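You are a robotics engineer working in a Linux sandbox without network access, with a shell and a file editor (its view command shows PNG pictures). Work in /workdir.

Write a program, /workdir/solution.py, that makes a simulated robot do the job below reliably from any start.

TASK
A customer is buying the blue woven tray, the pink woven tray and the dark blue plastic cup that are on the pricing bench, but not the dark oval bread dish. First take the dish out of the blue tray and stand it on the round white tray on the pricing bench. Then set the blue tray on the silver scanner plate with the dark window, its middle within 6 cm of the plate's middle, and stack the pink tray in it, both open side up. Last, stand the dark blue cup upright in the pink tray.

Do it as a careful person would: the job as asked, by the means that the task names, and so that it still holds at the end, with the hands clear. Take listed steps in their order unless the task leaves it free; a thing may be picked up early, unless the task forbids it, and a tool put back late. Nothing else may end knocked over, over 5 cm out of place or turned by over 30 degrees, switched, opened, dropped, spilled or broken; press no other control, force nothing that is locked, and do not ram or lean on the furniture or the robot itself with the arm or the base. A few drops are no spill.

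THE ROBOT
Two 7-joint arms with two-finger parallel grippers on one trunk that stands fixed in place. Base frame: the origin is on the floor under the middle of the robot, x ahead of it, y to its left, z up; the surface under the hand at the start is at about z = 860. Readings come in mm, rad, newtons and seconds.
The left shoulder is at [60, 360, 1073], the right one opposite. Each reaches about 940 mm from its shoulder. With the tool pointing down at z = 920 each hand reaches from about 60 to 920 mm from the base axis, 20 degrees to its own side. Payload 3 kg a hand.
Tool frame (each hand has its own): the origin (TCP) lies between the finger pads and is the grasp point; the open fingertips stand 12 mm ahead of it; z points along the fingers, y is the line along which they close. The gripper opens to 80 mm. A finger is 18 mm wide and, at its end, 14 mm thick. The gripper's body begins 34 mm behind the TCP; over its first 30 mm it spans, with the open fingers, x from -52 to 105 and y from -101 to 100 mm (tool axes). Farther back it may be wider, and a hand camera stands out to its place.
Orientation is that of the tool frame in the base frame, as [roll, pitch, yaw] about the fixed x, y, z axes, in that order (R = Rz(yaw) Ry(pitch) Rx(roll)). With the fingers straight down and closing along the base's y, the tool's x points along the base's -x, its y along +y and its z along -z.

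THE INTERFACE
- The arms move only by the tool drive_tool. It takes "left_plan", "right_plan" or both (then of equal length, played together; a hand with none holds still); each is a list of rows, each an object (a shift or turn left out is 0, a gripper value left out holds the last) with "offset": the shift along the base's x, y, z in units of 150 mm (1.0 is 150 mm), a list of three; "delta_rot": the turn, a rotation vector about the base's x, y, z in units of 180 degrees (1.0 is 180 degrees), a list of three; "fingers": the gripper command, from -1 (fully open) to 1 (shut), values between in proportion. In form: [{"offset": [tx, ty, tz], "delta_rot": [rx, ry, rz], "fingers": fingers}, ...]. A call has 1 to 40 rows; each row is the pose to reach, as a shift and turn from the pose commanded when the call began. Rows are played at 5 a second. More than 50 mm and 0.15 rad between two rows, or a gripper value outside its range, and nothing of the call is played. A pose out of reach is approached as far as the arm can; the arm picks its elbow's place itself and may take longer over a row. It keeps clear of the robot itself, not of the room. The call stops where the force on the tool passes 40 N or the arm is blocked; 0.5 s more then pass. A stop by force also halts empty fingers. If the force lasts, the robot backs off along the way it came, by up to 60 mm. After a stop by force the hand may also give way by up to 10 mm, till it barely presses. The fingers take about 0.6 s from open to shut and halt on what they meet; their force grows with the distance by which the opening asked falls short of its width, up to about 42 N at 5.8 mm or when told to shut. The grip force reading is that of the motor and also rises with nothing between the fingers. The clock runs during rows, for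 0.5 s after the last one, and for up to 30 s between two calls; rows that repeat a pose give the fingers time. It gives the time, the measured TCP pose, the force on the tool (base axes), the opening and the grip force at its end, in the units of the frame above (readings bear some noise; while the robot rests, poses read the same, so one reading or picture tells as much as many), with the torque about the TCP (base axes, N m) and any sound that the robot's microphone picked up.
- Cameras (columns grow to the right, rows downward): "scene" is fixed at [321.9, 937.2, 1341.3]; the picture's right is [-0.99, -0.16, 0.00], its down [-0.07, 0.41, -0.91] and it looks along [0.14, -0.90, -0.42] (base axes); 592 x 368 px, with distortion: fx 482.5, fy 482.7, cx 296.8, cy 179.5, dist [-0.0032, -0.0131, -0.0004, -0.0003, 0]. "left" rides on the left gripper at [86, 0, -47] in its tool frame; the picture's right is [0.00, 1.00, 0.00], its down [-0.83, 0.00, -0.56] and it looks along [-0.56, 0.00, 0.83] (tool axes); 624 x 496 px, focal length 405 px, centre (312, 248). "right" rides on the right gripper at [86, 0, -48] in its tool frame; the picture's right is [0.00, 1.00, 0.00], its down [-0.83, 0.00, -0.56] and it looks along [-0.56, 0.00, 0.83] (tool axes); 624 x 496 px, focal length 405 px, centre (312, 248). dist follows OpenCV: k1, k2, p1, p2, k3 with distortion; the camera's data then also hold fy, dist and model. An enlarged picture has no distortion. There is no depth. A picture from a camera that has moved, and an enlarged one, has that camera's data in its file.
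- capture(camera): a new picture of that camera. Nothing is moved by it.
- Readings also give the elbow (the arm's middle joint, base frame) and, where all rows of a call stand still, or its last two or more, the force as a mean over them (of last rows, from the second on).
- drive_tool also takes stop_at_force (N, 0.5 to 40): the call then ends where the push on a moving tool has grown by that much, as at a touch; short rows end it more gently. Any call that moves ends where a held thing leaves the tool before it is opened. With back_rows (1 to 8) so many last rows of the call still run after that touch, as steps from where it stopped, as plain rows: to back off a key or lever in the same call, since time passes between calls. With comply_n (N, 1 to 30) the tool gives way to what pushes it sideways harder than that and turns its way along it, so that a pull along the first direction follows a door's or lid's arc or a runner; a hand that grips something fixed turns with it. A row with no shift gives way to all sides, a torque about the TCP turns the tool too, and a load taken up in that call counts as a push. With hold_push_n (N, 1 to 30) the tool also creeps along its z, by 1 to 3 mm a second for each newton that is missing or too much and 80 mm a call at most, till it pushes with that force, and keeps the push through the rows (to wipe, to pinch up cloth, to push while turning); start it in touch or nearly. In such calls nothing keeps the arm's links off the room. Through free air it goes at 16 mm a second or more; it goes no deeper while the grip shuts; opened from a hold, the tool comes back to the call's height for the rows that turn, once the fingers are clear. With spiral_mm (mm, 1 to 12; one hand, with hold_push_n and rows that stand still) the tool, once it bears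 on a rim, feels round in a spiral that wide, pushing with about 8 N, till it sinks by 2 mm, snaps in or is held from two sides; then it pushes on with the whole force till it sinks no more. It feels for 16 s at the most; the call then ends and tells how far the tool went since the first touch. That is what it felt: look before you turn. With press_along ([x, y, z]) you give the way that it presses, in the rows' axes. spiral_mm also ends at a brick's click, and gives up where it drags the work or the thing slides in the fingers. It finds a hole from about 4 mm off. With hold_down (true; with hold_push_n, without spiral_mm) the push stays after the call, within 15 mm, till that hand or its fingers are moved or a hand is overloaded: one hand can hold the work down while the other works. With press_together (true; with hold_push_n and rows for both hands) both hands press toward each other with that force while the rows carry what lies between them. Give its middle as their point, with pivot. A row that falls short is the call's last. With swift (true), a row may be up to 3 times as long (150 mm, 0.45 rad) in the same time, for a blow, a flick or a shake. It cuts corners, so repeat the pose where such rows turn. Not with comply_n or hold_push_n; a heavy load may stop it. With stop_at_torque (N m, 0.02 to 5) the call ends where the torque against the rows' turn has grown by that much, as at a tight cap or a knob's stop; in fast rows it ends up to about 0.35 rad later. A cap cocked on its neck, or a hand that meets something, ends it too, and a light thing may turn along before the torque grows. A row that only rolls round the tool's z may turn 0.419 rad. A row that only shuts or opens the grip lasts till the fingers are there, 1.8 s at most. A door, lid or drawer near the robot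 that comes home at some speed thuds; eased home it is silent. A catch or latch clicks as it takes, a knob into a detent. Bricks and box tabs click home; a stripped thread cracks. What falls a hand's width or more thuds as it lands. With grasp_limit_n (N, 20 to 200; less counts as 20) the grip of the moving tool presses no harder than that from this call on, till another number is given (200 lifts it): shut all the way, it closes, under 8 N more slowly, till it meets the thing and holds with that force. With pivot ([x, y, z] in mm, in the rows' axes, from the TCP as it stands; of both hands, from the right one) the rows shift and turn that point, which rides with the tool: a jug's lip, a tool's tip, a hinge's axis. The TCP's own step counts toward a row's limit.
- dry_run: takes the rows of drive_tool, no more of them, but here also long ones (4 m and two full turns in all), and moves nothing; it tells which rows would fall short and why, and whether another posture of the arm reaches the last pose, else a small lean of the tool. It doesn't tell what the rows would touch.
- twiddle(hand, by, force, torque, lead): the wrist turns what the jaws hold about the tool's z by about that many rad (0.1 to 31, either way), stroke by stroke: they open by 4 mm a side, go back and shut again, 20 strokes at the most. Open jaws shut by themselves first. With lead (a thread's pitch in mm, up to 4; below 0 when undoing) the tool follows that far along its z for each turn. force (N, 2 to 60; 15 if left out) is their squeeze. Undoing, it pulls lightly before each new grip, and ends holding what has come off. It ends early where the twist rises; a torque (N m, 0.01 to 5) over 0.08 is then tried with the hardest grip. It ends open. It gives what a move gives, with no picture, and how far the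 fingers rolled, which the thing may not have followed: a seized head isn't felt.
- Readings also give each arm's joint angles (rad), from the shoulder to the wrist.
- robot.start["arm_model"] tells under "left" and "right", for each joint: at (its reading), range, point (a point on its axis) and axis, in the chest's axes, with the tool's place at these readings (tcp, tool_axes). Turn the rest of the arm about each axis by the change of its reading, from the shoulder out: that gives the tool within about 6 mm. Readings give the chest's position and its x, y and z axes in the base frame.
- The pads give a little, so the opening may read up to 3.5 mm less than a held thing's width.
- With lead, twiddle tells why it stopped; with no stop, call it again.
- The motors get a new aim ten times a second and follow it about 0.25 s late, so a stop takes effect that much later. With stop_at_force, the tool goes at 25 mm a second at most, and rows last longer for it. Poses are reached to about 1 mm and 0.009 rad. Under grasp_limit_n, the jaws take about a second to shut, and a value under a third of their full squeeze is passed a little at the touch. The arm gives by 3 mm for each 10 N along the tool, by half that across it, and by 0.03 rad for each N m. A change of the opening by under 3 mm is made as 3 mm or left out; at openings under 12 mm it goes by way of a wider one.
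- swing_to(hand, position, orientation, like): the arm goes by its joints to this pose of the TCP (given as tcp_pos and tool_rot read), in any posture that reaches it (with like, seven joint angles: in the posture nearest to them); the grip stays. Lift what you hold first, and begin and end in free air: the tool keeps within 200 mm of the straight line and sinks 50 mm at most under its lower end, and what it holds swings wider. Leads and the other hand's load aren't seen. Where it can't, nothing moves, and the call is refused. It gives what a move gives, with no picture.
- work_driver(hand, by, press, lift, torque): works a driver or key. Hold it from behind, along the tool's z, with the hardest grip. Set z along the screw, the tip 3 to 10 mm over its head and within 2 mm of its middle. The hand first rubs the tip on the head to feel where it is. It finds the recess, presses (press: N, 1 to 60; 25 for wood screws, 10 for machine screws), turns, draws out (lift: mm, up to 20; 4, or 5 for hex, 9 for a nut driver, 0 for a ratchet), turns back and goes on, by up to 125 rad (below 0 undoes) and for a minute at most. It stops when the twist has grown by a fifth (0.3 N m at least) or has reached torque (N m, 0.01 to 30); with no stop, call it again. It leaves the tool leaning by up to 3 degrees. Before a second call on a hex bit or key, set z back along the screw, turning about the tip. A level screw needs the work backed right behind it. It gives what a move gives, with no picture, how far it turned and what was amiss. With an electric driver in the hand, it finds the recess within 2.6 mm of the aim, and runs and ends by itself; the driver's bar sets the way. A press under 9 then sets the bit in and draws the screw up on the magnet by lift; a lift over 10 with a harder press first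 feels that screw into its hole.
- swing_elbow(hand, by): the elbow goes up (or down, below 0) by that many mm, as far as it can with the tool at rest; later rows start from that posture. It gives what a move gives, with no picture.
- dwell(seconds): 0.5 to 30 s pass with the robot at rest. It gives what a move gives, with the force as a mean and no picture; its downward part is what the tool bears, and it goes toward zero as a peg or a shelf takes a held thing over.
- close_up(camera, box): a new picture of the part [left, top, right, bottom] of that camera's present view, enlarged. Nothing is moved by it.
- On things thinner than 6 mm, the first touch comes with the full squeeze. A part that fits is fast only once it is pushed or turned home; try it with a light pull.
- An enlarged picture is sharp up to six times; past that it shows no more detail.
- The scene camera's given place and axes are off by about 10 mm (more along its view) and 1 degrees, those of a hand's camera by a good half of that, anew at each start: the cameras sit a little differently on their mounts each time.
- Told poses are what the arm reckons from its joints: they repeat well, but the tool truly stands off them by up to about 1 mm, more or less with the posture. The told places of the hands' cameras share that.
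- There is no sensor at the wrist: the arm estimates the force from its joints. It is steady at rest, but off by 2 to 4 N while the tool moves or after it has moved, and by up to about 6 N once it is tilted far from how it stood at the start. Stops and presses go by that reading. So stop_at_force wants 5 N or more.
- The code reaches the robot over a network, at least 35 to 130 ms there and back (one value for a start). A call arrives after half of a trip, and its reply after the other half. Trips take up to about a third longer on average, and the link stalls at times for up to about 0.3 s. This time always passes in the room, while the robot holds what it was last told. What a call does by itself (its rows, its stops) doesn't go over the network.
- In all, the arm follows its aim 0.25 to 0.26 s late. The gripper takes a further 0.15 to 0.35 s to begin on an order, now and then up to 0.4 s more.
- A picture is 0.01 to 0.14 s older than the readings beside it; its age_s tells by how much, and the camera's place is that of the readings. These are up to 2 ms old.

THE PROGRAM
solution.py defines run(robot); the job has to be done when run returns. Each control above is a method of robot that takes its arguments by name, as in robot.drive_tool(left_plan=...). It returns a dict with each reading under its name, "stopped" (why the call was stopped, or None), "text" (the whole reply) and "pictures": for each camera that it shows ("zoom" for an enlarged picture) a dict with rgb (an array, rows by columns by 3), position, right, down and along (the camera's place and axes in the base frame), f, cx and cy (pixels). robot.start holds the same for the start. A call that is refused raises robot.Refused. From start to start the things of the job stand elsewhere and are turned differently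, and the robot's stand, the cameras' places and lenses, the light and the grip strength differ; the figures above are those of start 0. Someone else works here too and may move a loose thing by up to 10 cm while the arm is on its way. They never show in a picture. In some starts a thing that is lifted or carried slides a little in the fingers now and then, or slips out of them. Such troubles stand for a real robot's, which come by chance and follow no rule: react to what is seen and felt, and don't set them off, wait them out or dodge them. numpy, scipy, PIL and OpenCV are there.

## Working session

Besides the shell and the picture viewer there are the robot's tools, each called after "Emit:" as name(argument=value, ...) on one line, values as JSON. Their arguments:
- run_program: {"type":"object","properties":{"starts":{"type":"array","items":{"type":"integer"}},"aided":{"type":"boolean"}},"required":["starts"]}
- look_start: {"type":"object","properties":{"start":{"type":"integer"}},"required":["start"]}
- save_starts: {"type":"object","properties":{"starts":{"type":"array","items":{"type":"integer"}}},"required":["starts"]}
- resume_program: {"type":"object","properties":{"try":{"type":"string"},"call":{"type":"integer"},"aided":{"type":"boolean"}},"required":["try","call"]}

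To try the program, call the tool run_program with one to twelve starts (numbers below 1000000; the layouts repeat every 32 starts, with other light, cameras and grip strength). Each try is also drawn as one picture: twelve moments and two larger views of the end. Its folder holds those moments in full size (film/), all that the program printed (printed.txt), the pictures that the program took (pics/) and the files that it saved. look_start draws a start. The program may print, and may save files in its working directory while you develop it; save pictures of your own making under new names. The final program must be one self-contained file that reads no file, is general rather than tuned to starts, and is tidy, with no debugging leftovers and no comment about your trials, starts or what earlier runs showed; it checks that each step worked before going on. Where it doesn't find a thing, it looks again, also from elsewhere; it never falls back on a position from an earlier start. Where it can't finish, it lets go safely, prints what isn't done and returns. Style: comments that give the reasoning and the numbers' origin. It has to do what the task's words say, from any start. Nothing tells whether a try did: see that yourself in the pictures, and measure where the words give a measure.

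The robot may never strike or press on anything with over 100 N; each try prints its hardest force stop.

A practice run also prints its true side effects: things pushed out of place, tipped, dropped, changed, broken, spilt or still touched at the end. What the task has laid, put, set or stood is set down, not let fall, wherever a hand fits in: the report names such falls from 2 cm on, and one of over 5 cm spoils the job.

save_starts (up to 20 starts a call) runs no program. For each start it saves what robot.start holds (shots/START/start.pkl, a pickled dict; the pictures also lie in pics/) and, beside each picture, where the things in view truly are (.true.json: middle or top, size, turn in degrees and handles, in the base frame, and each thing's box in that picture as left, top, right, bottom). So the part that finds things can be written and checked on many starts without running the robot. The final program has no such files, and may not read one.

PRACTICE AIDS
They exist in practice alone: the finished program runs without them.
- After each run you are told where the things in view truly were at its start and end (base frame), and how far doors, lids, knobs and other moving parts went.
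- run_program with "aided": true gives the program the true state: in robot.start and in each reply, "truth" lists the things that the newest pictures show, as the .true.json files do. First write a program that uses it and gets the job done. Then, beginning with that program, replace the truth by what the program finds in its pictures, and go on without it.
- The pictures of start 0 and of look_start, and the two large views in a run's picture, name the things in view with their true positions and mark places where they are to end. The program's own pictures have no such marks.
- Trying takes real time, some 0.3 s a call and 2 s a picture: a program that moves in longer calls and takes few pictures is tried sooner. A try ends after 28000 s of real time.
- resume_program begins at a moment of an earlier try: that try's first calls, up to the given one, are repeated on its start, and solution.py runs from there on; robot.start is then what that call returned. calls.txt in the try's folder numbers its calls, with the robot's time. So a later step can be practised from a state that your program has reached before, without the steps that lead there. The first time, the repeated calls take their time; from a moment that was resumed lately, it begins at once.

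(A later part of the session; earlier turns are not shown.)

```bash
cd /workdir/dev; cat p1_geom.py p2_vision.py
```

```text
"""Dish onto the round tray, blue tray onto the scanner plate, pink tray into it, cup into that.

The hand cameras are calibrated on the plate's window and then find every thing by fitting its
known outline to the pictures. The job is a loop: survey the bench, take the first step that is
not done, plan a clear grip and path for it, carry it out. A thing that was moved or has slipped
is simply found again by the next survey. All things are open vessels, so all are held alike, by
pinching the wall under the rim.

Lengths are in mm, angles in degrees, poses are 4 x 4 matrices in the base frame.
"""
import itertools
from dataclasses import dataclass, replace

import cv2
import numpy as np
from scipy.ndimage import maximum_filter1d
from scipy.optimize import least_squares
from scipy.spatial import cKDTree
from scipy.spatial.transform import Rotation

BENCH = 860.0       # given with the robot's description
PLATE_TOP = 862.0   # the scanner plate is a 2 mm sheet on the bench
UP = np.array([0.0, 0.0, 1.0])


# ---------------------------------------------------------------- poses

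def make_pose(position=(0, 0, 0), rotation=np.eye(3)):
    pose = np.eye(4)
    pose[:3, :3], pose[:3, 3] = rotation, position
    return pose


def turn(axis, degrees):
    return Rotation.from_euler(axis, degrees, degrees=True).as_matrix()


def level_pose(x, y, z, yaw):
    return make_pose((x, y, z), turn("z", yaw))


def shifted(pose, offset):
    return make_pose(pose[:3, 3] + offset, pose[:3, :3])


def nudged(pose, step, about):
    """The pose shifted by step[:3] and turned by the rotation vector step[3:] (rad) round a point."""
    rotation = Rotation.from_rotvec(step[3:]).as_matrix()
    return make_pose(about + rotation @ (pose[:3, 3] - about) + step[:3], rotation @ pose[:3, :3])


def place(pose, points):
    return np.asarray(points) @ pose[:3, :3].T + pose[:3, 3]


def unit(vector):
    return vector / np.linalg.norm(vector, axis=-1, keepdims=True)


def heading(vector):
    return np.degrees(np.arctan2(vector[1], vector[0]))


def direction(degrees):
    return turn("z", degrees)[:, 0]


def wrap(degrees, period=360.0):
    return (degrees + period / 2) % period - period / 2


def yaw_of(pose):
    return heading(pose[:3, 0])


def tilt_of(pose):
    return np.degrees(np.arccos(np.clip(pose[2, 2], -1, 1)))


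def apart(a, b):
    """Distance between two poses, seen from above."""
    return np.linalg.norm(a[:2, 3] - b[:2, 3])


def turned_like(pose, other, period):
    """The same placing of a symmetric thing, with its frame turned as near the other's as can be."""
    angle = yaw_of(np.linalg.inv(pose) @ other)
    return pose @ level_pose(0, 0, 0, angle - wrap(angle, period) if period else angle)


def rotation_between(a, b):
    return Rotation.from_matrix(b[:3, :3] @ a[:3, :3].T).as_rotvec()


def blend(a, b, share):
    step = np.r_[b[:3, 3] - a[:3, 3], rotation_between(a, b)]
    return nudged(a, share * step, a[:3, 3])


# ---------------------------------------------------------------- the things

def oval(half_x, half_y, z, power=2.0, count=120):
    angle = np.linspace(0, 2 * np.pi, count, endpoint=False)
    ray = np.c_[np.cos(angle), np.sin(angle)]
    ray /= (np.abs(ray) ** power).sum(1, keepdims=True) ** (1 / power)
    return np.c_[ray * (half_x, half_y), np.full(count, z)]


def oblong(corner, middle, z, counts=(48, 72)):
    """A rectangle whose sides bulge from the half sizes at a corner to those at mid-side."""
    across, along = ((np.arange(n) + 0.5) * 2 / n - 1 for n in counts)
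    end = np.c_[middle[0] + (corner[0] - middle[0]) * across ** 2, corner[1] * across]
    side = np.c_[-corner[0] * along, middle[1] + (corner[1] - middle[1]) * along ** 2]
    ring = np.vstack([end, side, -end, -side])
    return np.c_[ring, np.full(len(ring), z)]


def dipped(rim, depth, half_width):
    """A rim that sinks towards the middle of both its ends."""
    return rim - np.outer(depth * np.maximum(1 - (rim[:, 1] / half_width) ** 2, 0), UP)


def thin_out(points, spacing):
    return points[np.unique(np.round(points / spacing), axis=0, return_index=True)[1]]


@dataclass
class Shape:
    """An open vessel in its own frame: origin in the middle of its foot, x along its length."""
    label: str
    rim: np.ndarray         # outer edge of the rim, anticlockwise
    foot: np.ndarray        # edge of the floor, point for point under the rim
    colour: tuple           # RGB weights under which it is brighter than what surrounds it
    contrast: float         # its usual step in that colour, as a share of the local brightness
    period: float           # turn after which it looks the same; 0 if it is round
    floor: float = 0.0      # height of the floor's upper face
    wall: float = 0.0       # outward lean of the wall where it is pinched
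    pinch: tuple = (0, 0)   # distance out and height of the pinch: under the rim's lip, as deep as it allows

    def __post_init__(self):
        walls = [self.foot + share * (self.rim - self.foot) for share in np.linspace(1, 0, 22)]
        floor = [self.foot * share for share in np.linspace(1, 0, 30)]
        self.skin = thin_out(np.vstack(walls + floor), 6.0)
        self.corners = np.vstack([self.rim[::3], self.foot[::3]])
        tangent = np.roll(self.rim, -1, 0) - np.roll(self.rim, 1, 0)
        self.outward = unit(np.cross(tangent, self.rim - self.foot + 1e-6 * UP))   # the wall's normals
        self.height = self.rim[:, 2].max()
        self.radius = np.linalg.norm(self.rim[:, :2], axis=1).max()

    def middle(self, pose):
        """Middle of the opening."""
        return place(pose, self.height * UP)


def woven_tray(label, colour, contrast):
    return Shape(label, dipped(oblong((200.3, 135.3), (204.7, 137.7), 61.0), 6.5, 135),
                 oblong((140.0, 96.0), (140.0, 108.0), 0.0), colour, contrast, 180,
                 floor=4.0, wall=26.0, pinch=(128.0, 48.5))


# Sizes and colour steps are measured on rectified pictures of the things themselves.
SHAPES = {
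    "round": Shape("round white tray", oval(127.5, 127.5, 30.0), oval(100, 100, 0),
                   (1 / 3, 1 / 3, 1 / 3), 0.40, 0, floor=3.0),
    "blue": woven_tray("blue tray", (-1, 0.5, 0.5), 0.30),
    "pink": woven_tray("pink tray", (1, 0, 0), 0.40),
    "dish": Shape("bread dish", dipped(oval(132, 65.4, 66.4, 2.6), 3.7, 20), oval(83, 43, 0, 2.6),
                  (-1 / 3, -1 / 3, -1 / 3), 0.70, 180, wall=30.0, pinch=(60.0, 59.0)),
    "cup": Shape("dark blue cup", oval(37.2, 37.2, 99.5, count=48), oval(27.5, 27.5, 0, count=48),
                 (-1, 0, 1), 0.70, 0, wall=5.5, pinch=(33.3, 74.0)),
}
WINDOW = Shape("scanner window", oblong((75, 55), (75, 55), 0.0, (24, 32)),
               oblong((75, 55), (75, 55), 0.0, (24, 32)), (0, -0.5, -0.5), 0.80, 180)


# ---------------------------------------------------------------- pictures

class View:
    """One picture with its camera's pose. `mount` is the correction found by calibration."""

    def __init__(self, picture, mount=np.zeros(6)):
        self.rgb = cv2.GaussianBlur(picture["rgb"].astype(np.float32), (0, 0), 0.7)
        self.f = picture["f"]
        self.centre = np.array([picture["cx"], picture["cy"]]) - 0.5
        axes = np.c_[picture["right"], picture["down"], picture["along"]]
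        self.told = make_pose(picture["position"], Rotation.from_matrix(axes).as_matrix())
        self.covered = np.zeros(self.rgb.shape[:2], np.uint8)
        self.correct(mount)

    def correct(self, mount):
        self.pose = self.told @ make_pose(mount[:3], Rotation.from_rotvec(mount[3:]).as_matrix())

    def local(self, points):
        return (points - self.pose[:3, 3]) @ self.pose[:3, :3]

    def project(self, points):
        """Pixels of base-frame points; what lies behind the camera lands far outside."""
        local = self.local(points)
        pixels = local[..., :2] / np.maximum(local[..., 2:], 1.0) * self.f + self.centre
        return np.where(local[..., 2:] > 20, pixels, -1e4)

    def cover(self, mask, points):
        """Mark the silhouette of a convex body."""
        points = points[self.local(points)[:, 2] > 20]
        if len(points) > 2:
            pixels = np.clip(self.project(points), -1e4, 1e4).astype(np.int32)
            cv2.fillConvexPoly(mask, cv2.convexHull(pixels), 1)

    def mask(self, bodies):
        """Where the robot or one of these bodies is in the way, widened for the edges' blur."""
        mask = self.covered.copy()
        for points in bodies:
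            self.cover(mask, points)
        mask[[0, -1]] = mask[:, [0, -1]] = 1
        return cv2.dilate(mask, np.ones((7, 7), np.uint8))

    def sample(self, pixels):
        pixels = pixels.astype(np.float32)
        return cv2.remap(self.rgb, pixels[..., 0], pixels[..., 1], cv2.INTER_LINEAR,
                         borderMode=cv2.BORDER_REPLICATE)


def is_open(mask, pixels):
    column = np.clip(np.rint(pixels[..., 0]), 0, mask.shape[1] - 1).astype(int)
    row = np.clip(np.rint(pixels[..., 1]), 0, mask.shape[0] - 1).astype(int)
    return mask[row, column] == 0


def colour_step(shape, inside, outside):
    """How much more like the thing one colour is than another; 1 for its usual edge.

    Dividing by the brightness makes this the same under any exposure and in shadow."""
    brightness = (inside + outside).mean(-1) / 2 + 10
    return (inside - outside) @ np.float32(shape.colour) / brightness / shape.contrast


def outline(view, shape, pose):
    """Base-frame points along a thing's outline in a view, in order, and which of them show.

    A flared vessel hides its walls under its rim; where an outer wall shows by more than the
    rim's lip covers (6 degrees), the rim makes no edge. The tall cup shows flanks and foot too."""
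    rim = place(pose, shape.rim)
    if shape.height < shape.radius:
        slant = (unit(view.pose[:3, 3] - rim) * (shape.outward @ pose[:3, :3].T)).sum(1)
        return rim, (slant < 0.1) | (shape.height == 0)
    points = np.vstack([rim, place(pose, shape.foot)])
    hull = points[cv2.convexHull(view.project(points).astype(np.float32), returnPoints=False)[:, 0]]
    hull = np.vstack([hull, hull[:1]])
    along = np.r_[0, np.cumsum(np.linalg.norm(np.diff(hull, axis=0), axis=1))]
    stops = np.linspace(0, along[-1], 80, endpoint=False)
    return np.stack([np.interp(stops, along, column) for column in hull.T], 1), np.ones(80, bool)


def outline_pixels(view, mask, shape, pose):
    """The outline's points that are in plain view: (points, pixels, outward normals, their share)."""
    points, shown = outline(view, shape, pose)
    tangent = unit(np.roll(points, -1, 0) - np.roll(points, 1, 0) + 1e-9)
    pixels = view.project(points)
    normal = unit((view.project(points + 0.5 * tangent) - pixels)[:, ::-1] * (1, -1) + 1e-9)
    inward = view.project(points + 0.005 * (points.mean(0) - points)) - pixels
    normal *= -np.sign((normal * inward).sum(1, keepdims=True))
    shown &= is_open(mask, pixels)
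    return points[shown], pixels[shown], normal[shown], shown.mean()


def match_edges(view, shape, pixels, normal, reach, zoom=1.0):
    """Offset (px) from each pixel along its normal to the thing's edge, and whether one is there.

    Edges are rounded, so from close by (`zoom` pixels a mm) they are sought in coarser steps."""
    offsets = np.arange(-reach - 3.5, reach + 3.6, 0.5)
    zoom = np.broadcast_to(zoom, len(pixels))
    step = (normal * zoom[:, None])[:, None]
    line = pixels[:, None] + offsets[:, None] * step
    profile = sum(view.sample(line + aside * step[..., ::-1] * (1, -1)) for aside in (-1.5, 0, 1.5)) / 3
    # The edge is placed by the plain difference, which blur does not bias towards the dark side.
    slope = (profile[:, 3:-9] - profile[:, 9:-3]) @ np.float32(shape.colour)
    offsets = offsets[6:-6]
    best = (slope * (1 - 0.4 * (offsets / reach) ** 2))[:, 1:-1].argmax(1) + 1
    rows = np.arange(len(pixels))
    before, peak, after = (slope[rows, best + k] for k in (-1, 0, 1))
    fine = np.clip((after - before) / np.maximum(2 * peak - before - after, 1e-3) / 2, -1, 1)
    sharp, soft = (colour_step(shape, profile[rows, best + 6 - k], profile[rows, best + 6 + k]) for k in (3, 6))
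    return (offsets[best] + 0.5 * fine) * zoom, np.maximum(sharp, soft) > 0.25


@dataclass
class Fit:
    pose: np.ndarray
    shown: float     # share of the outline in plain view, in the view that shows most
    support: float   # share of the outline in view that lies on an edge of the right colour
    points: int      # how many points that is


# How far (mm, mm, mm, rad, rad, rad) a fit may take a thing from its first guess.
STANDING = np.array([6, 6, 0.01, 1e-4, 1e-4, 0.04])
ANY_POSE = np.array([30, 30, 30, 0.3, 0.3, 0.3])
IN_GRIP = np.array([3, 3, 3, 0.1, 0.1, 0.1])


def fit_outline(sights, shape, pose, freedom, reaches=(9, 6, 4, 3, 3), pivot=None):
    """Move a pose until the outline lies on the edges in all sights, each a (view, mask).

    Edges are sought within a shrinking reach, in pixels, or in mm where a pixel is less. Each
    picture may shift a little by itself: a calibrated camera is still 0.4 mm and 0.0015 rad off."""
    slack = [0.4 + 0.0015 * np.linalg.norm(view.local(pose[:3, 3])) for view, _ in sights]
    freedom = np.r_[freedom * (1, 1, 1, 1, 1, 1 if shape.period else 0.1), np.repeat(slack, 2)]
    moved = np.zeros(len(freedom))
    for reach in reaches:
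        about = shape.middle(pose) if pivot is None else pivot
        rows, misses, on_edge, shown = [np.zeros((0, len(moved)))], [[]], [[]], 0.0
        for index, (view, mask) in enumerate(sights):
            own = slice(6 + 2 * index, 8 + 2 * index)
            seen_at = shifted(pose, view.pose[:3, :2] @ moved[own])
            points, pixels, normal, share = outline_pixels(view, mask, shape, seen_at)
            if len(points) < 5:
                continue
            local = view.local(points)
            scale = view.f / local[:, 2]
            miss, strong = match_edges(view, shape, pixels, normal, reach, np.maximum(scale * 0.7, 1))
            by_local = np.c_[normal, -(normal * local[:, :2]).sum(1) / local[:, 2]] * scale[:, None]
            by_point = by_local @ view.pose[:3, :3].T
            slopes = np.zeros((len(points), len(moved)))
            slopes[:, :6] = np.c_[by_point, np.cross(points - about, by_point)]
            slopes[:, own] = by_local[:, :2]
            # An edge is good to about 0.6 px, the modelled shape to about 0.8 mm.
            noise = np.hypot(0.6, 0.8 * scale)
            rows.append((slopes / noise[:, None])[strong])
            misses.append((miss / noise)[strong])
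            on_edge.append(strong & (np.abs(miss) < 2 * noise))
            shown = max(shown, share)
        rows, misses, on_edge = np.vstack(rows), np.concatenate(misses), np.concatenate(on_edge)
        step = np.zeros(len(moved))
        for _ in range(4):
            # Stray edges are weighted down; neighbours err alike, so ten points count as one.
            weight = 0.1 / (1 + ((misses - rows @ step) / (0.4 * reach)) ** 2) ** 2
            step = np.linalg.solve(rows.T @ (rows * weight[:, None]) + np.diag(freedom ** -2.0),
                                   rows.T @ (weight * misses) - moved / freedom ** 2)
        moved += step
        pose = nudged(pose, step[:6], about)
    return Fit(pose, shown, on_edge.sum() / max(len(on_edge), 1), on_edge.sum())


def standing_guesses(sights, shape, foot_z, area, count=3):
    """The likeliest poses of a thing that stands upright with its middle in an area (x0, y0, x1, y1).

    The pictures are rectified at the rim's height, and the rim is slid and turned over them."""
    cell, gap, ways = 4.0, 2, 24
    border = int(shape.radius / cell) + 2
    xs, ys = (np.arange(low - border * cell, high + (border + 1) * cell, cell)
              for low, high in (area[::2], area[1::2]))
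    plane = np.stack(np.meshgrid(xs, ys, [foot_z + shape.height], indexing="ij"), -1)[:, :, 0]
    votes = np.full((ways,) + plane.shape[:2], np.nan, np.float32)
    for view, mask in sights:
        pixels = view.project(plane)
        flat = cv2.GaussianBlur(view.sample(pixels), (0, 0), 0.6)
        hidden = ~is_open(mask, pixels)
        for way in range(ways):
            dx, dy = gap * direction(way * 360 / ways)[:2]
            inside, outside = (cv2.warpAffine(flat, np.float32([[1, 0, s * dy], [0, 1, s * dx]]),
                                              flat.shape[1::-1], borderMode=cv2.BORDER_REPLICATE)
                               for s in (1, -1))
            vote = np.clip(colour_step(shape, inside, outside) / 0.7, -0.3, 1)
            votes[way] = np.fmax(votes[way], np.where(hidden, np.nan, vote))
    votes = np.nan_to_num(votes, nan=0.25)  # what no camera sees speaks only a little for a pose

    skip = len(shape.rim) // 48
    rim = shape.rim[skip // 2::skip]
    facing = heading((np.roll(shape.rim, -1, 0) - np.roll(shape.rim, 1, 0))[skip // 2::skip].T) - 90
    # Turn in steps that move the rim's far points by two cells.
    yaws = np.arange(0, shape.period or 1, np.degrees(2 * cell / shape.radius))
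    size = (len(xs) - 2 * border, len(ys) - 2 * border)
    best, best_yaw = np.full(size, -1.0), np.zeros(size)
    for yaw in yaws:
        cells = np.rint(rim @ turn("z", yaw).T / cell).astype(int)[:, :2] + border
        way = np.rint((facing + yaw) * ways / 360).astype(int) % ways
        score = sum(votes[w, i:i + size[0], j:j + size[1]] for w, (i, j) in zip(way, cells)) / len(rim)
        best_yaw[score > best] = yaw
        best = np.maximum(best, score)
    guesses = []
    for _ in range(count):
        i, j = np.unravel_index(best.argmax(), size)
        guesses.append(level_pose(xs[i + border], ys[j + border], foot_z, best_yaw[i, j]))
        best[max(i - 6, 0):i + 7, max(j - 6, 0):j + 7] = -1
    return guesses


def calibrate(views, window):
    """The camera's error on its mount and the window's pose, from views of the fixed window.

    Seen with the hand turned, the mount's error turns along while the window stays put."""
    edges = []
    for view in views:
        sight = (view, view.mask([]))
        pose = fit_outline([sight], WINDOW, window, ANY_POSE, (16, 9, 6, 4, 3)).pose
        points, pixels, normal, _ = outline_pixels(*sight, WINDOW, pose)
        miss, strong = match_edges(view, WINDOW, pixels, normal, 3)
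        good = strong & (np.abs(miss) < 1.5)
        edges.append((place(np.linalg.inv(pose), points[good]),
                      (pixels + miss[:, None] * normal)[good], normal[good]))

    def window_at(unknown):
        return level_pose(*(window[:2, 3] + unknown[6:8]), PLATE_TOP, yaw_of(window) + unknown[8])

    def misses(unknown):
        # Expected sizes: mount 4 mm and 0.007 rad an axis, edge bias 0.3 px, each arm pose 0.5 mm.
        parts = [unknown[:3] / 4, unknown[3:6] / 0.007, unknown[9:10] / 0.3, unknown[10:] / 0.5]
        for view, slack, (points, pixels, normal) in zip(views, unknown[10:].reshape(-1, 3), edges):
            view.correct(unknown[:6])
            seen = view.project(place(window_at(unknown), points) + slack)
            parts.append((((seen - pixels) * normal).sum(1) + unknown[9]) / 0.5)
        return np.concatenate(parts)

    found = least_squares(misses, np.zeros(10 + 3 * len(views)), x_scale="jac", loss="soft_l1", f_scale=3)
    return found.x[:6], window_at(found.x)
```

```bash
cd /workdir/dev; cat p3_arms.py p4_plan.py
```

```text
# ---------------------------------------------------------------- the arms

HANDS = ("left", "right")
OTHER = {"left": "right", "right": "left"}
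SIDE = {"left": 1, "right": -1}
SHOULDER = {hand: np.array([60.0, 360.0 * SIDE[hand], 1073.0]) for hand in HANDS}
WRIST = (0, 0, -207.0)   # the wrist's middle in the tool frame, from the arm model
CAMERA = make_pose((86, 0, -47.5), turn("y", -34.1) @ turn("z", 90))   # right, down, along

# Steps per row (mm, rad): the drive allows 50 and 0.15; a thing held by its rim is swung gently.
BRISK, GENTLE, SLOW = (46.0, 0.135), (26.0, 0.075), (12.0, 0.05)


def box_corners(low, high):
    return np.array(list(itertools.product(*zip(low, high))), float)


def box_skin(low, high, spacing=8.0):
    axes = [np.linspace(a, b, int(np.ceil((b - a) / spacing)) + 1) for a, b in zip(low, high)]
    points = np.stack(np.meshgrid(*axes), -1).reshape(-1, 3)
    return points[((points == low) | (points == high)).any(1)]


# Boxes in the tool frame: the gripper's body as described, its camera, and the wrist behind both.
HAND_BOXES = (((-52, -101, -104), (34, 101, -34)), ((34, -24, -104), (105, 24, -34)),
              ((-75, -75, -280), (75, 75, -104)))
HAND_SKIN = np.vstack([box_skin(*box, spacing) for box, spacing in zip(HAND_BOXES, (8, 8, 15))])


def fingers(opening, margin=0.0):
    """Corners of both fingers in the tool frame; they thicken from 14 mm towards the body."""
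    inner = opening / 2 - margin
    corners = [(x * (9 + margin), y, z) for x in (-1, 1)
               for z, thick in ((12 + margin, 14), (-34, 28)) for y in (inner, inner + thick + 2 * margin)]
    return [np.array(corners) * (1, side, 1) for side in (-1, 1)]


def hand_skin(opening):
    shares = np.linspace(0, 1, 8)[:, None, None]
    shanks = [tip + shares * (root - tip) for corners in fingers(opening)
              for tip, root in [(corners[corners[:, 2] > 0], corners[corners[:, 2] < 0])]]
    return np.vstack([HAND_SKIN] + [shank.reshape(-1, 3) for shank in shanks])


def wrist_twist(hand, pose):
    """Roughly how far the last joint is from the middle of its range, which ends at 164 degrees.

    In the middle, the camera is turned 45 degrees from facing the shoulder."""
    arm = heading(place(pose, WRIST) - SHOULDER[hand])
    return wrap(heading(-pose[:3, 0]) - arm + 45 * SIDE[hand])


def turn_needed(hand, a, b):
    """The turn about the vertical from tool pose a to b, the way round that the wrist allows."""
    arm = [heading(place(pose, WRIST) - SHOULDER[hand]) for pose in (a, b)]
    return wrist_twist(hand, b) - wrist_twist(hand, a) + wrap(arm[1] - arm[0])


def stretch(hand, pose):
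    return np.linalg.norm(place(pose, WRIST) - SHOULDER[hand])


def within_reach(hand, pose, spare=0.0):
    """A quick test; the dry run has the last word. The arm is folded at 270 mm, straight at 805."""
    return 270 + spare < stretch(hand, pose) < 798 - spare and abs(wrist_twist(hand, pose)) < 172 - spare / 2


def densify(hand, start, keys, pace):
    """Poses from the start through all key poses, no farther apart than the pace."""
    poses = []
    for a, b in zip([start] + keys, keys):
        swing = turn_needed(hand, a, b)
        unswung = make_pose(b[:3, 3], turn("z", -swing) @ b[:3, :3])
        rest = rotation_between(a, unswung)
        angle = np.hypot(np.radians(swing) + rest[2], np.linalg.norm(rest[:2]))
        count = int(max(np.linalg.norm(b[:3, 3] - a[:3, 3]) / pace[0], angle / pace[1])) + 1
        for share in np.arange(1, count + 1) / count:
            pose = blend(a, unswung, share)
            poses.append(make_pose(pose[:3, 3], turn("z", share * swing) @ pose[:3, :3]))
    return poses


def plan_rows(start, poses):
    """Rows for drive_tool. A rotation vector is continued past half a turn instead of flipping."""
    rows, last = [], np.zeros(3)
    for pose in poses:
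        vector = rotation_between(start, pose)
        if np.linalg.norm(vector - last) > np.pi:
            vector = vector - 2 * np.pi * unit(vector + 1e-9)
        last = vector
        rows.append({"offset": ((pose[:3, 3] - start[:3, 3]) / 150).tolist(),
                     "delta_rot": (vector / np.pi).tolist()})
    return rows


def looking_at(eye, target, facing):
    """The tool pose whose camera looks from the eye at the target, the fingers towards `facing`."""
    along = unit(np.asarray(target, float) - eye)
    down = unit(np.cross(along, direction(facing + 90)))
    return make_pose(eye, np.c_[np.cross(down, along), down, along]) @ np.linalg.inv(CAMERA)


class Arms:
    """Absolute moves, grips and calibrated pictures on top of the robot's calls."""

    def __init__(self, robot):
        self.robot = robot
        self.reading = robot.start
        self.aim = {hand: self.measured(hand) for hand in HANDS}
        self.mount = {hand: np.zeros(6) for hand in HANDS}

    def measured(self, hand):
        rotation = Rotation.from_euler("xyz", self.reading[hand + "_tool_rot"]).as_matrix()
        return make_pose(self.reading[hand + "_tcp_pos"], rotation)

    def opening(self, hand):
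        return self.reading[hand + "_opening"]

    def holds(self, hand):
        """Shut on nothing the fingers read 0; on the thinnest wall, a tray's, about 2 mm."""
        return 0.7 < self.opening(hand) < 15

    def play(self, paths, opening=None, **options):
        """Play a list of poses for each hand given. True if nothing stopped or held back an arm."""
        length = max(map(len, paths.values()))
        paths = {hand: poses + poses[-1:] * (length - len(poses)) for hand, poses in paths.items()}
        calls = -(-length // 40)
        for part in np.array_split(np.arange(length), calls):
            plans = {hand + "_plan": plan_rows(self.aim[hand], [poses[i] for i in part])
                     for hand, poses in paths.items()}
            if opening is not None:
                for row in itertools.chain(*plans.values()):
                    row["fingers"] = 1 - opening / 40
            self.reading = self.robot.drive_tool(**plans, **options)
            # Rows count from the commanded pose. A load bends the arm off it, but only a call
            # that is cut short resets it to the measured one.
            if self.reading["stopped"] or "out of reach" in self.reading["text"]:
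                self.aim.update({hand: self.measured(hand) for hand in paths})
                return False
            self.aim.update({hand: poses[part[-1]] for hand, poses in paths.items()})
        return True

    def is_wound_up(self, hand):
        """The shoulder's first and third joints can drift against each other till one is at its end."""
        return np.abs(self.reading[hand + "_joint angles"][0:3:2]).max() > 1.0

    def reset_posture(self, hand):
        """Swing an arm that is in free air back to how it stood at the start."""
        start = self.robot.start
        try:
            self.reading = self.robot.swing_to(hand=hand, position=start[hand + "_tcp_pos"],
                                               orientation=start[hand + "_tool_rot"],
                                               like=start[hand + "_joint angles"])
        except self.robot.Refused as refusal:
            print(f"The {hand} arm stays as it is: {refusal}")
        self.aim[hand] = self.measured(hand)

    def move(self, hand, keys, pace=BRISK, **options):
        return self.move_both({hand: keys}, pace, **options)

    def move_both(self, keys, pace=BRISK, **options):
        """Go through key poses; the last is held for one row, so that a picture is not blurred."""
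        paths = {hand: densify(hand, self.aim[hand], poses + poses[-1:], pace)
                 for hand, poses in keys.items()}
        return self.play(paths, **options)

    def set_fingers(self, hand, opening):
        return self.play({hand: [self.aim[hand]] * 3}, opening)

    def can_follow(self, hand, other_pose, keys):
        """Dry-run a path of up to 30 key poses, with the other hand at a given pose."""
        other = OTHER[hand]
        poses = densify(hand, self.aim[hand], keys, (400, 0.8))[:40]
        aside = densify(other, self.aim[other], [other_pose], (400, 0.8))
        aside += aside[-1:] * (len(poses) - len(aside))
        try:
            reply = self.robot.dry_run(**{hand + "_plan": plan_rows(self.aim[hand], poses),
                                          other + "_plan": plan_rows(self.aim[other], aside)})
        except self.robot.Refused:
            return False
        return "fall short" not in reply["text"]

    def look(self, hand):
        """A picture from a hand's camera, with the fingers and the other arm masked."""
        view = View(self.robot.capture(camera=hand)["pictures"][hand], self.mount[hand])
        for side in HANDS:
            for corners in fingers(self.opening(side), margin=4):
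                view.cover(view.covered, place(self.measured(side), corners))
        other = self.measured(OTHER[hand])
        for box in HAND_BOXES:
            view.cover(view.covered, place(other, box_corners(*box)))
        joints = (place(other, WRIST), self.reading[OTHER[hand] + "_elbow"])
        link = box_corners((-70,) * 3, (70,) * 3)
        view.cover(view.covered, np.vstack([link + joint for joint in joints]))
        return view


# ---------------------------------------------------------------- planning

# The counter's built-in fittings, as boxes in the plate's frame, measured on pictures.
FITTINGS = np.array([
    [(243, -1000, 0), (400, 1000, 300)],    # jar, spare cups and bottle along the back wall
    [(220, -220, 0), (400, 135, 70)],       # keys and label roll
    [(220, 135, 0), (400, 215, 200)],       # hand scanner
    [(250, -140, 0), (400, 40, 450)],       # display
    [(85, -357, 0), (320, -223, 110)],      # label printer
    [(140, -1000, 0), (400, -380, 90)],     # stamp and pens
    [(-460, -1000, 0), (400, -680, 40)],    # cloth
    [(-154, 835, 0), (400, 1000, 900)],     # shelves
], float)
FRONT_EDGE = -455.0     # of the bench, in the plate's frame

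OPEN = 44.0             # finger opening round a wall: 20 mm of play to each side
BACK_OFF = 70.0         # from a pinch back along the fingers to where they are clear of the rim
AIR = 1120.0            # a TCP this high passes over everything loose, however the hand is turned
TIGHT, ROOMY = 6.0, 22.0    # least gap allowed (vision is good to 2 mm), and the gap that is plenty
HEADROOM = 15.0         # under a carried thing: enough to pass, little to fall if it slips
SPARE = 12.0            # of the reach is left unplanned, for the corrections after later looks
PRESS = 2.0             # aiming this much too low makes sure of the landing and costs under 10 N
NEAR = 40.0             # a thing this near its goal is set down without another look
NEST = 5.0              # one tray rests this much higher in the other
OPEN_HAND = hand_skin(OPEN)


class Room:
    """The fittings and the given things as obstacles: a point cloud and a map of heights."""
    CELL, HALF = 5.0, 220

    def __init__(self, plate, poses, keep_free=()):
        self.to_plate = np.linalg.inv(plate)
        self.heights = np.zeros((2 * self.HALF, 2 * self.HALF), np.float32)
        bodies = [[place(plate, box_corners(*box))] for box in FITTINGS]
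        clouds = [np.zeros((1, 3)), *keep_free]
        for name, pose in poses.items():
            # Hands and things come from above, so the space under a flared rim counts as filled.
            rim = place(pose, SHAPES[name].rim)
            clouds += [place(pose, SHAPES[name].skin)] + [rim - drop * UP for drop in range(0, 60, 6)]
            bodies.append([place(pose, SHAPES[name].corners), place(pose, SHAPES[name].foot + SHAPES[name].floor * UP)])
        self.tree = cKDTree(np.vstack(clouds))
        # From the lowest body up, draw its top and then, for a vessel, its floor.
        for part in itertools.chain(*sorted(bodies, key=lambda parts: parts[0][:, 2].max())):
            cv2.fillConvexPoly(self.heights, cv2.convexHull(self.cells(part)), part[:, 2].max() - BENCH)
        self.heights = cv2.dilate(self.heights, cv2.getStructuringElement(cv2.MORPH_ELLIPSE, (7, 7)))

    def cells(self, points):
        cells = np.rint(place(self.to_plate, points)[:, :2] / self.CELL) + self.HALF
        return np.clip(cells, 0, 2 * self.HALF - 1).astype(np.int32)

    def gap(self, points):
        local = place(self.to_plate, points)[:, None]
        outside = np.maximum(np.maximum(FITTINGS[:, 0] - local, local - FITTINGS[:, 1]), 0)
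        return min(self.tree.query(points, distance_upper_bound=ROOMY)[0].min(),
                   np.sqrt((outside ** 2).sum(2).min()), ROOMY)

    def hand_gap(self, tool):
        points = place(tool, OPEN_HAND)
        return min(self.gap(points), points[:, 2].min() - BENCH)

    def approach_gap(self, tool):
        """The hand's least gap at a pinch and on its way in."""
        gap = self.hand_gap(tool)
        return gap if gap < TIGHT else min(gap, self.hand_gap(backed_off(tool)))

    def rise(self, points):
        """How far the points must be raised to be over everything within 15 mm of them."""
        column, row = self.cells(points).T
        return (BENCH + self.heights[row, column] - points[:, 2]).max()


def crowding(gap):
    """Cost of a gap: nothing when roomy, 2 when tight, and forbidden below that."""
    return 2 * ((ROOMY - gap) / (ROOMY - TIGHT)) ** 2 if gap >= TIGHT else np.inf


def strain(hand, tool):
    """Cost of a pose near the wrist's limit, so close that the elbow swings out, so far that the
    arm is nearly straight, or on the other arm's side."""
    twist, reach = abs(wrist_twist(hand, tool)), stretch(hand, tool)
    excess = ((twist - 140) / 40, (twist - 158) / 4, (330 - reach) / 30, (reach - 760) / 40,
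              -SIDE[hand] * tool[1, 3] / 300)
    return np.maximum(excess, 0).sum()


def pinches(shape):
    """(cost, tool pose in the thing's frame) for each way to pinch it with the pads flat on the wall.

    Long things are taken at mid-side, where their weight has the least leverage."""
    bearings = (90, -90) if shape.period else range(0, 360, 20)
    offsets = (0, 30, -30) if shape.radius > 200 else (0,)
    lean = np.radians(shape.wall)
    for bearing, offset, side in itertools.product(bearings, offsets, (1, -1)):
        out, along = direction(bearing), direction(bearing + 90)
        x, z = side * along, -(out * np.sin(lean) + UP * np.cos(lean))
        position = out * shape.pinch[0] + UP * shape.pinch[1] + offset * along
        yield abs(offset) / 30, make_pose(position, np.c_[x, np.cross(z, x), z])


def upright(tool, degrees):
    """The tool rolled about the rim towards the vertical, which lifts the gripper's low corner."""
    return tool @ make_pose(rotation=turn("x", degrees * np.sign(tool[2, 1])))


def rolls(shape):
    """(cost, degrees) by which the hand may stand more upright than the wall at pick or release."""
    return [(degrees / 10, degrees) for degrees in (0, 5, 10, 14, 18, 22, 26) if degrees <= shape.wall]


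def backed_off(tool, distance=BACK_OFF):
    return shifted(tool, -distance * tool[:3, 2])


def in_air(hand, tool):
    """Straight above, or drawn towards the shoulder where that would stretch the arm."""
    raised = shifted(tool, max(AIR - tool[2, 3], 0) * UP)
    return shifted(raised, max(stretch(hand, raised) - 770, 0) * direction(heading(SHOULDER[hand] - tool[:3, 3])))


def drooping(shape, held):
    """Where a thing's skin gets to if it slides down to its rim in the pinch.

    The lip then parts the pads, and the thing sags by its leverage: a tray by 12 degrees."""
    sag = np.radians(shape.pinch[0] / 11) * unit(np.cross(held[:3, 3], UP))
    return place(nudged(np.eye(4), np.r_[0, 0, shape.pinch[1] - shape.height, sag], held[:3, 3]), shape.skin)


@dataclass
class Target:
    """Where a thing is to go: (cost, pose) for each acceptable pose, and the vessel that is in."""
    goals: list
    vessel: str = None
    aside: bool = False     # only out of the way for now


def release_pose(name, target, goal, held, roll):
    """The tool's pose when it lets go. The sag in the grip ends as the thing lands.

    A finger does not fit between nested walls, so a tray is let go with its far side resting in
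    the other (6 degrees of roll) and the outer fingertip 4 mm over that one's rim (27 mm up)."""
    sag = max(np.degrees(np.arcsin(abs(held[2, 1]))) - SHAPES[name].wall, 0)
    if name == "pink" and target.vessel:
        return shifted(upright(goal @ held, sag + max(roll, 6)), 27 * UP)
    return shifted(upright(goal @ held, sag + roll), -PRESS * UP)


@dataclass
class Plan:
    cost: float
    name: str
    hand: str
    held: np.ndarray    # the tool in the thing's frame while it is carried
    pick: np.ndarray
    goal: np.ndarray = None
    put: np.ndarray = None


class Planner:
    """Chooses hand, pinch, goal and route for bringing one thing to a target."""

    def __init__(self, plate, poses, name, target, keep_free=()):
        self.name, self.shape, self.pose, self.target = name, SHAPES[name], poses[name], target
        others = {other: pose for other, pose in poses.items() if other != name}
        self.room = Room(plate, others)
        others.pop(target.vessel, None)
        self.beside = Room(plate, others)
        reserved = Room(plate, others, keep_free)
        # A goal close beside something taller than the vessels would mean a high carry.
        goals = [(cost + crowding(reserved.gap(skin)) + max(reserved.rise(skin) - 70, 0) / 50, goal)
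                 for cost, goal in target.goals for skin in [place(goal, self.shape.skin)]]
        self.goals = sorted((item for item in goals if item[0] < np.inf), key=lambda item: item[0])

    def plans(self):
        """All plans that are clear and in reach, the best first."""
        plans = []
        for hand, (cost, held) in itertools.product(HANDS, pinches(self.shape)):
            picks = [(more + strain(hand, tool) + crowding(self.room.approach_gap(tool)), tool)
                     for more, roll in rolls(self.shape) for tool in [upright(self.pose @ held, roll)]
                     if within_reach(hand, tool, SPARE) and within_reach(hand, backed_off(tool), SPARE)]
            if picks:
                more, pick = min(picks, key=lambda item: item[0])
                plans.append(self.with_ending(Plan(cost + more, self.name, hand, held, pick), SPARE))
        return sorted(filter(None, plans), key=lambda plan: plan.cost)

    def with_ending(self, plan, spare):
        """The plan with the best goal and release for its grip, or None."""
        best, bound = None, np.inf
        for (cost, goal), (more, roll) in itertools.product(self.goals, rolls(self.shape)):
            cost += plan.cost + more
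            if cost >= bound:
                continue
            put = release_pose(self.name, self.target, goal, plan.held, roll)
            if within_reach(plan.hand, put, spare) and within_reach(plan.hand, shifted(put, 80 * UP), spare):
                cost += strain(plan.hand, put) + abs(turn_needed(plan.hand, plan.pick, put)) / 300
                cost += crowding(self.beside.hand_gap(put)) if cost < bound else 0
                if cost < bound:
                    best, bound = replace(plan, cost=cost, goal=goal, put=put), cost
        return best

    def route(self, plan, start):
        """Tool poses that carry the thing level and as low as it can go from `start` to over its goal.

        The turn is tried early, throughout and late, and the way straight and bowed. On a long
        way there has to be room for the thing to droop."""
        hand, held = plan.hand, plan.held
        cloud = np.vstack([place(held, hand_skin(0)), self.shape.skin]
                          + [drooping(self.shape, held)] * int(apart(start, plan.goal) > NEAR))
        yaw = heading((start @ held)[:3, 0]) - heading(held[:3, 0])
        swing = turn_needed(hand, level_pose(*start[:3, 3], yaw) @ held, plan.goal @ held)
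        way = plan.goal[:3, 3] - start[:3, 3]
        length = np.linalg.norm(way[:2])
        shares = np.linspace(0, 1, int((length + abs(np.radians(swing)) * self.shape.radius) / 20) + 2)
        best, bound = None, np.inf
        for (begin, end), bow in itertools.product(((0, 1), (0, 0.6), (0.4, 1)), (0, 0.15, -0.15, 0.3, -0.3)):
            spots = start[:3, 3] + np.outer(shares, way) + bow * np.outer(np.sin(np.pi * shares), np.cross(UP, way))
            yaws = yaw + swing * np.clip((shares - begin) / (end - begin), 0, 1)
            poses = [level_pose(x, y, BENCH, angle) for (x, y, _), angle in zip(spots, yaws)]
            lifts = maximum_filter1d([self.room.rise(place(pose, cloud)) for pose in poses], 3) + HEADROOM
            lifts = np.minimum(np.maximum.accumulate(lifts), np.maximum.accumulate(lifts[::-1])[::-1])
            tools = [shifted(pose, lift * UP) @ held for pose, lift in zip(poses, lifts)]
            cost = lifts.max() + lifts.mean() + 100 * abs(bow) + 10 * (end - begin < 1)
            if cost < bound and lifts.max() < 220 and all(within_reach(hand, tool) for tool in tools):
                best, bound = tools, cost
        return best


def floor_pose(name, pose):
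    """The level frame on a vessel's floor."""
    return level_pose(*pose[:2, 3], pose[2, 3] + SHAPES[name].floor, yaw_of(pose))


def target_for(name, plate, poses):
    """Where the task wants a thing."""
    if name == "dish":
        # Crosswise, and up to 22 mm off the middle away from the plate: the trays need the room.
        floor = floor_pose("round", poses["round"])
        away = np.clip((360 - apart(floor, plate)) / 3, 0, 22) * -plate[:3, 0]
        return Target([(abs(off) / 10, level_pose(*(floor[:3, 3] + away), yaw_of(plate) + yaw + off))
                       for yaw in (90, -90) for off in (0, 15, -15, 30, -30)], "round")
    if name == "blue":
        # Of the 60 mm that the task allows, 45 may be used to keep clear of the neighbours.
        grid = [(x, y) for x in range(-45, 46, 15) for y in range(-45, 46, 15) if np.hypot(x, y) <= 45]
        return Target([((x * x + y * y) / 45 ** 2 + abs(off) / 20, plate @ level_pose(x, y, 0, yaw + off))
                       for x, y in grid for yaw in (90, -90) for off in (0, 7, -7, 15, -15)])
    if name == "pink":
        return Target([(0, poses["blue"] @ level_pose(0, 0, NEST, yaw)) for yaw in (0, 180)], "blue")
    # The cup's foot (radius 28) stays 15 mm inside the tray's floor (138 by 94 from the middle).
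    floor = floor_pose("pink", poses["pink"])
    return Target([(np.hypot(x, y) / 100, floor @ level_pose(x, y, 0, yaw))
                   for x in (0, 45, -45, 90, -90) for y in (0, 25, -25, 50, -50)
                   for yaw in range(0, 360, 30)], "pink")


def parking_for(name, plate, pose, wish):
    """Places on the bare bench round a thing's pose, the more like a wished-for pose the better."""
    shape = SHAPES[name]
    goals = []
    for x, y in itertools.product(range(-200, 201, 40), repeat=2):
        for off in (0, 20, -20, 50, -50, 80, -80) if shape.period else (0, 90, 180, -90):
            goal = level_pose(pose[0, 3] + x, pose[1, 3] + y, BENCH, yaw_of(pose) + off)
            turned = abs(wrap(yaw_of(goal) - yaw_of(wish), shape.period)) if shape.period else 0
            if place(np.linalg.inv(plate) @ goal, shape.foot)[:, 0].min() > FRONT_EDGE + 40:
                goals.append((apart(goal, wish) / 150 + turned / 50, goal))
    return Target(goals, aside=True)


def direct_choices(name, plate, poses):
    """(cost, planner, plan) for each way to do a step, or first to put aside a thing that crowds it."""
    target = target_for(name, plate, poses)
    planner = Planner(plate, poses, name, target)
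    options = [(plan.cost, planner, plan) for plan in planner.plans()]
    for blocker in {"dish": ["cup"], "blue": ["cup", "pink"], "pink": ["cup"], "cup": []}[name]:
        if blocker not in poses:
            continue
        rest = {other: pose for other, pose in poses.items() if other != blocker}
        for free in Planner(plate, rest, name, target).plans()[:1]:
            cost = free.cost + 2.5   # an extra move is worth a little more than one tight gap
            if all(cost < option[0] for option in options):
                needed = [place(tool, OPEN_HAND) for tool in (free.pick, backed_off(free.pick), free.put)]
                needed.append(place(free.goal, SHAPES[name].skin))
                parking = parking_for(blocker, plate, poses[blocker], poses[blocker])
                aside = Planner(plate, poses, blocker, parking, needed)
                options += [(cost + plan.cost / 100, aside, plan) for plan in aside.plans()]
    return options


def halfway_choices(name, plate, poses):
    """The same for taking a thing part of the way, where no one grip reaches from pick to goal."""
    goal = target_for(name, plate, poses).goals[0][1]
    planner = Planner(plate, poses, name, parking_for(name, plate, poses[name], goal))
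    return [(plan.cost, planner, plan) for plan in planner.plans()]
```

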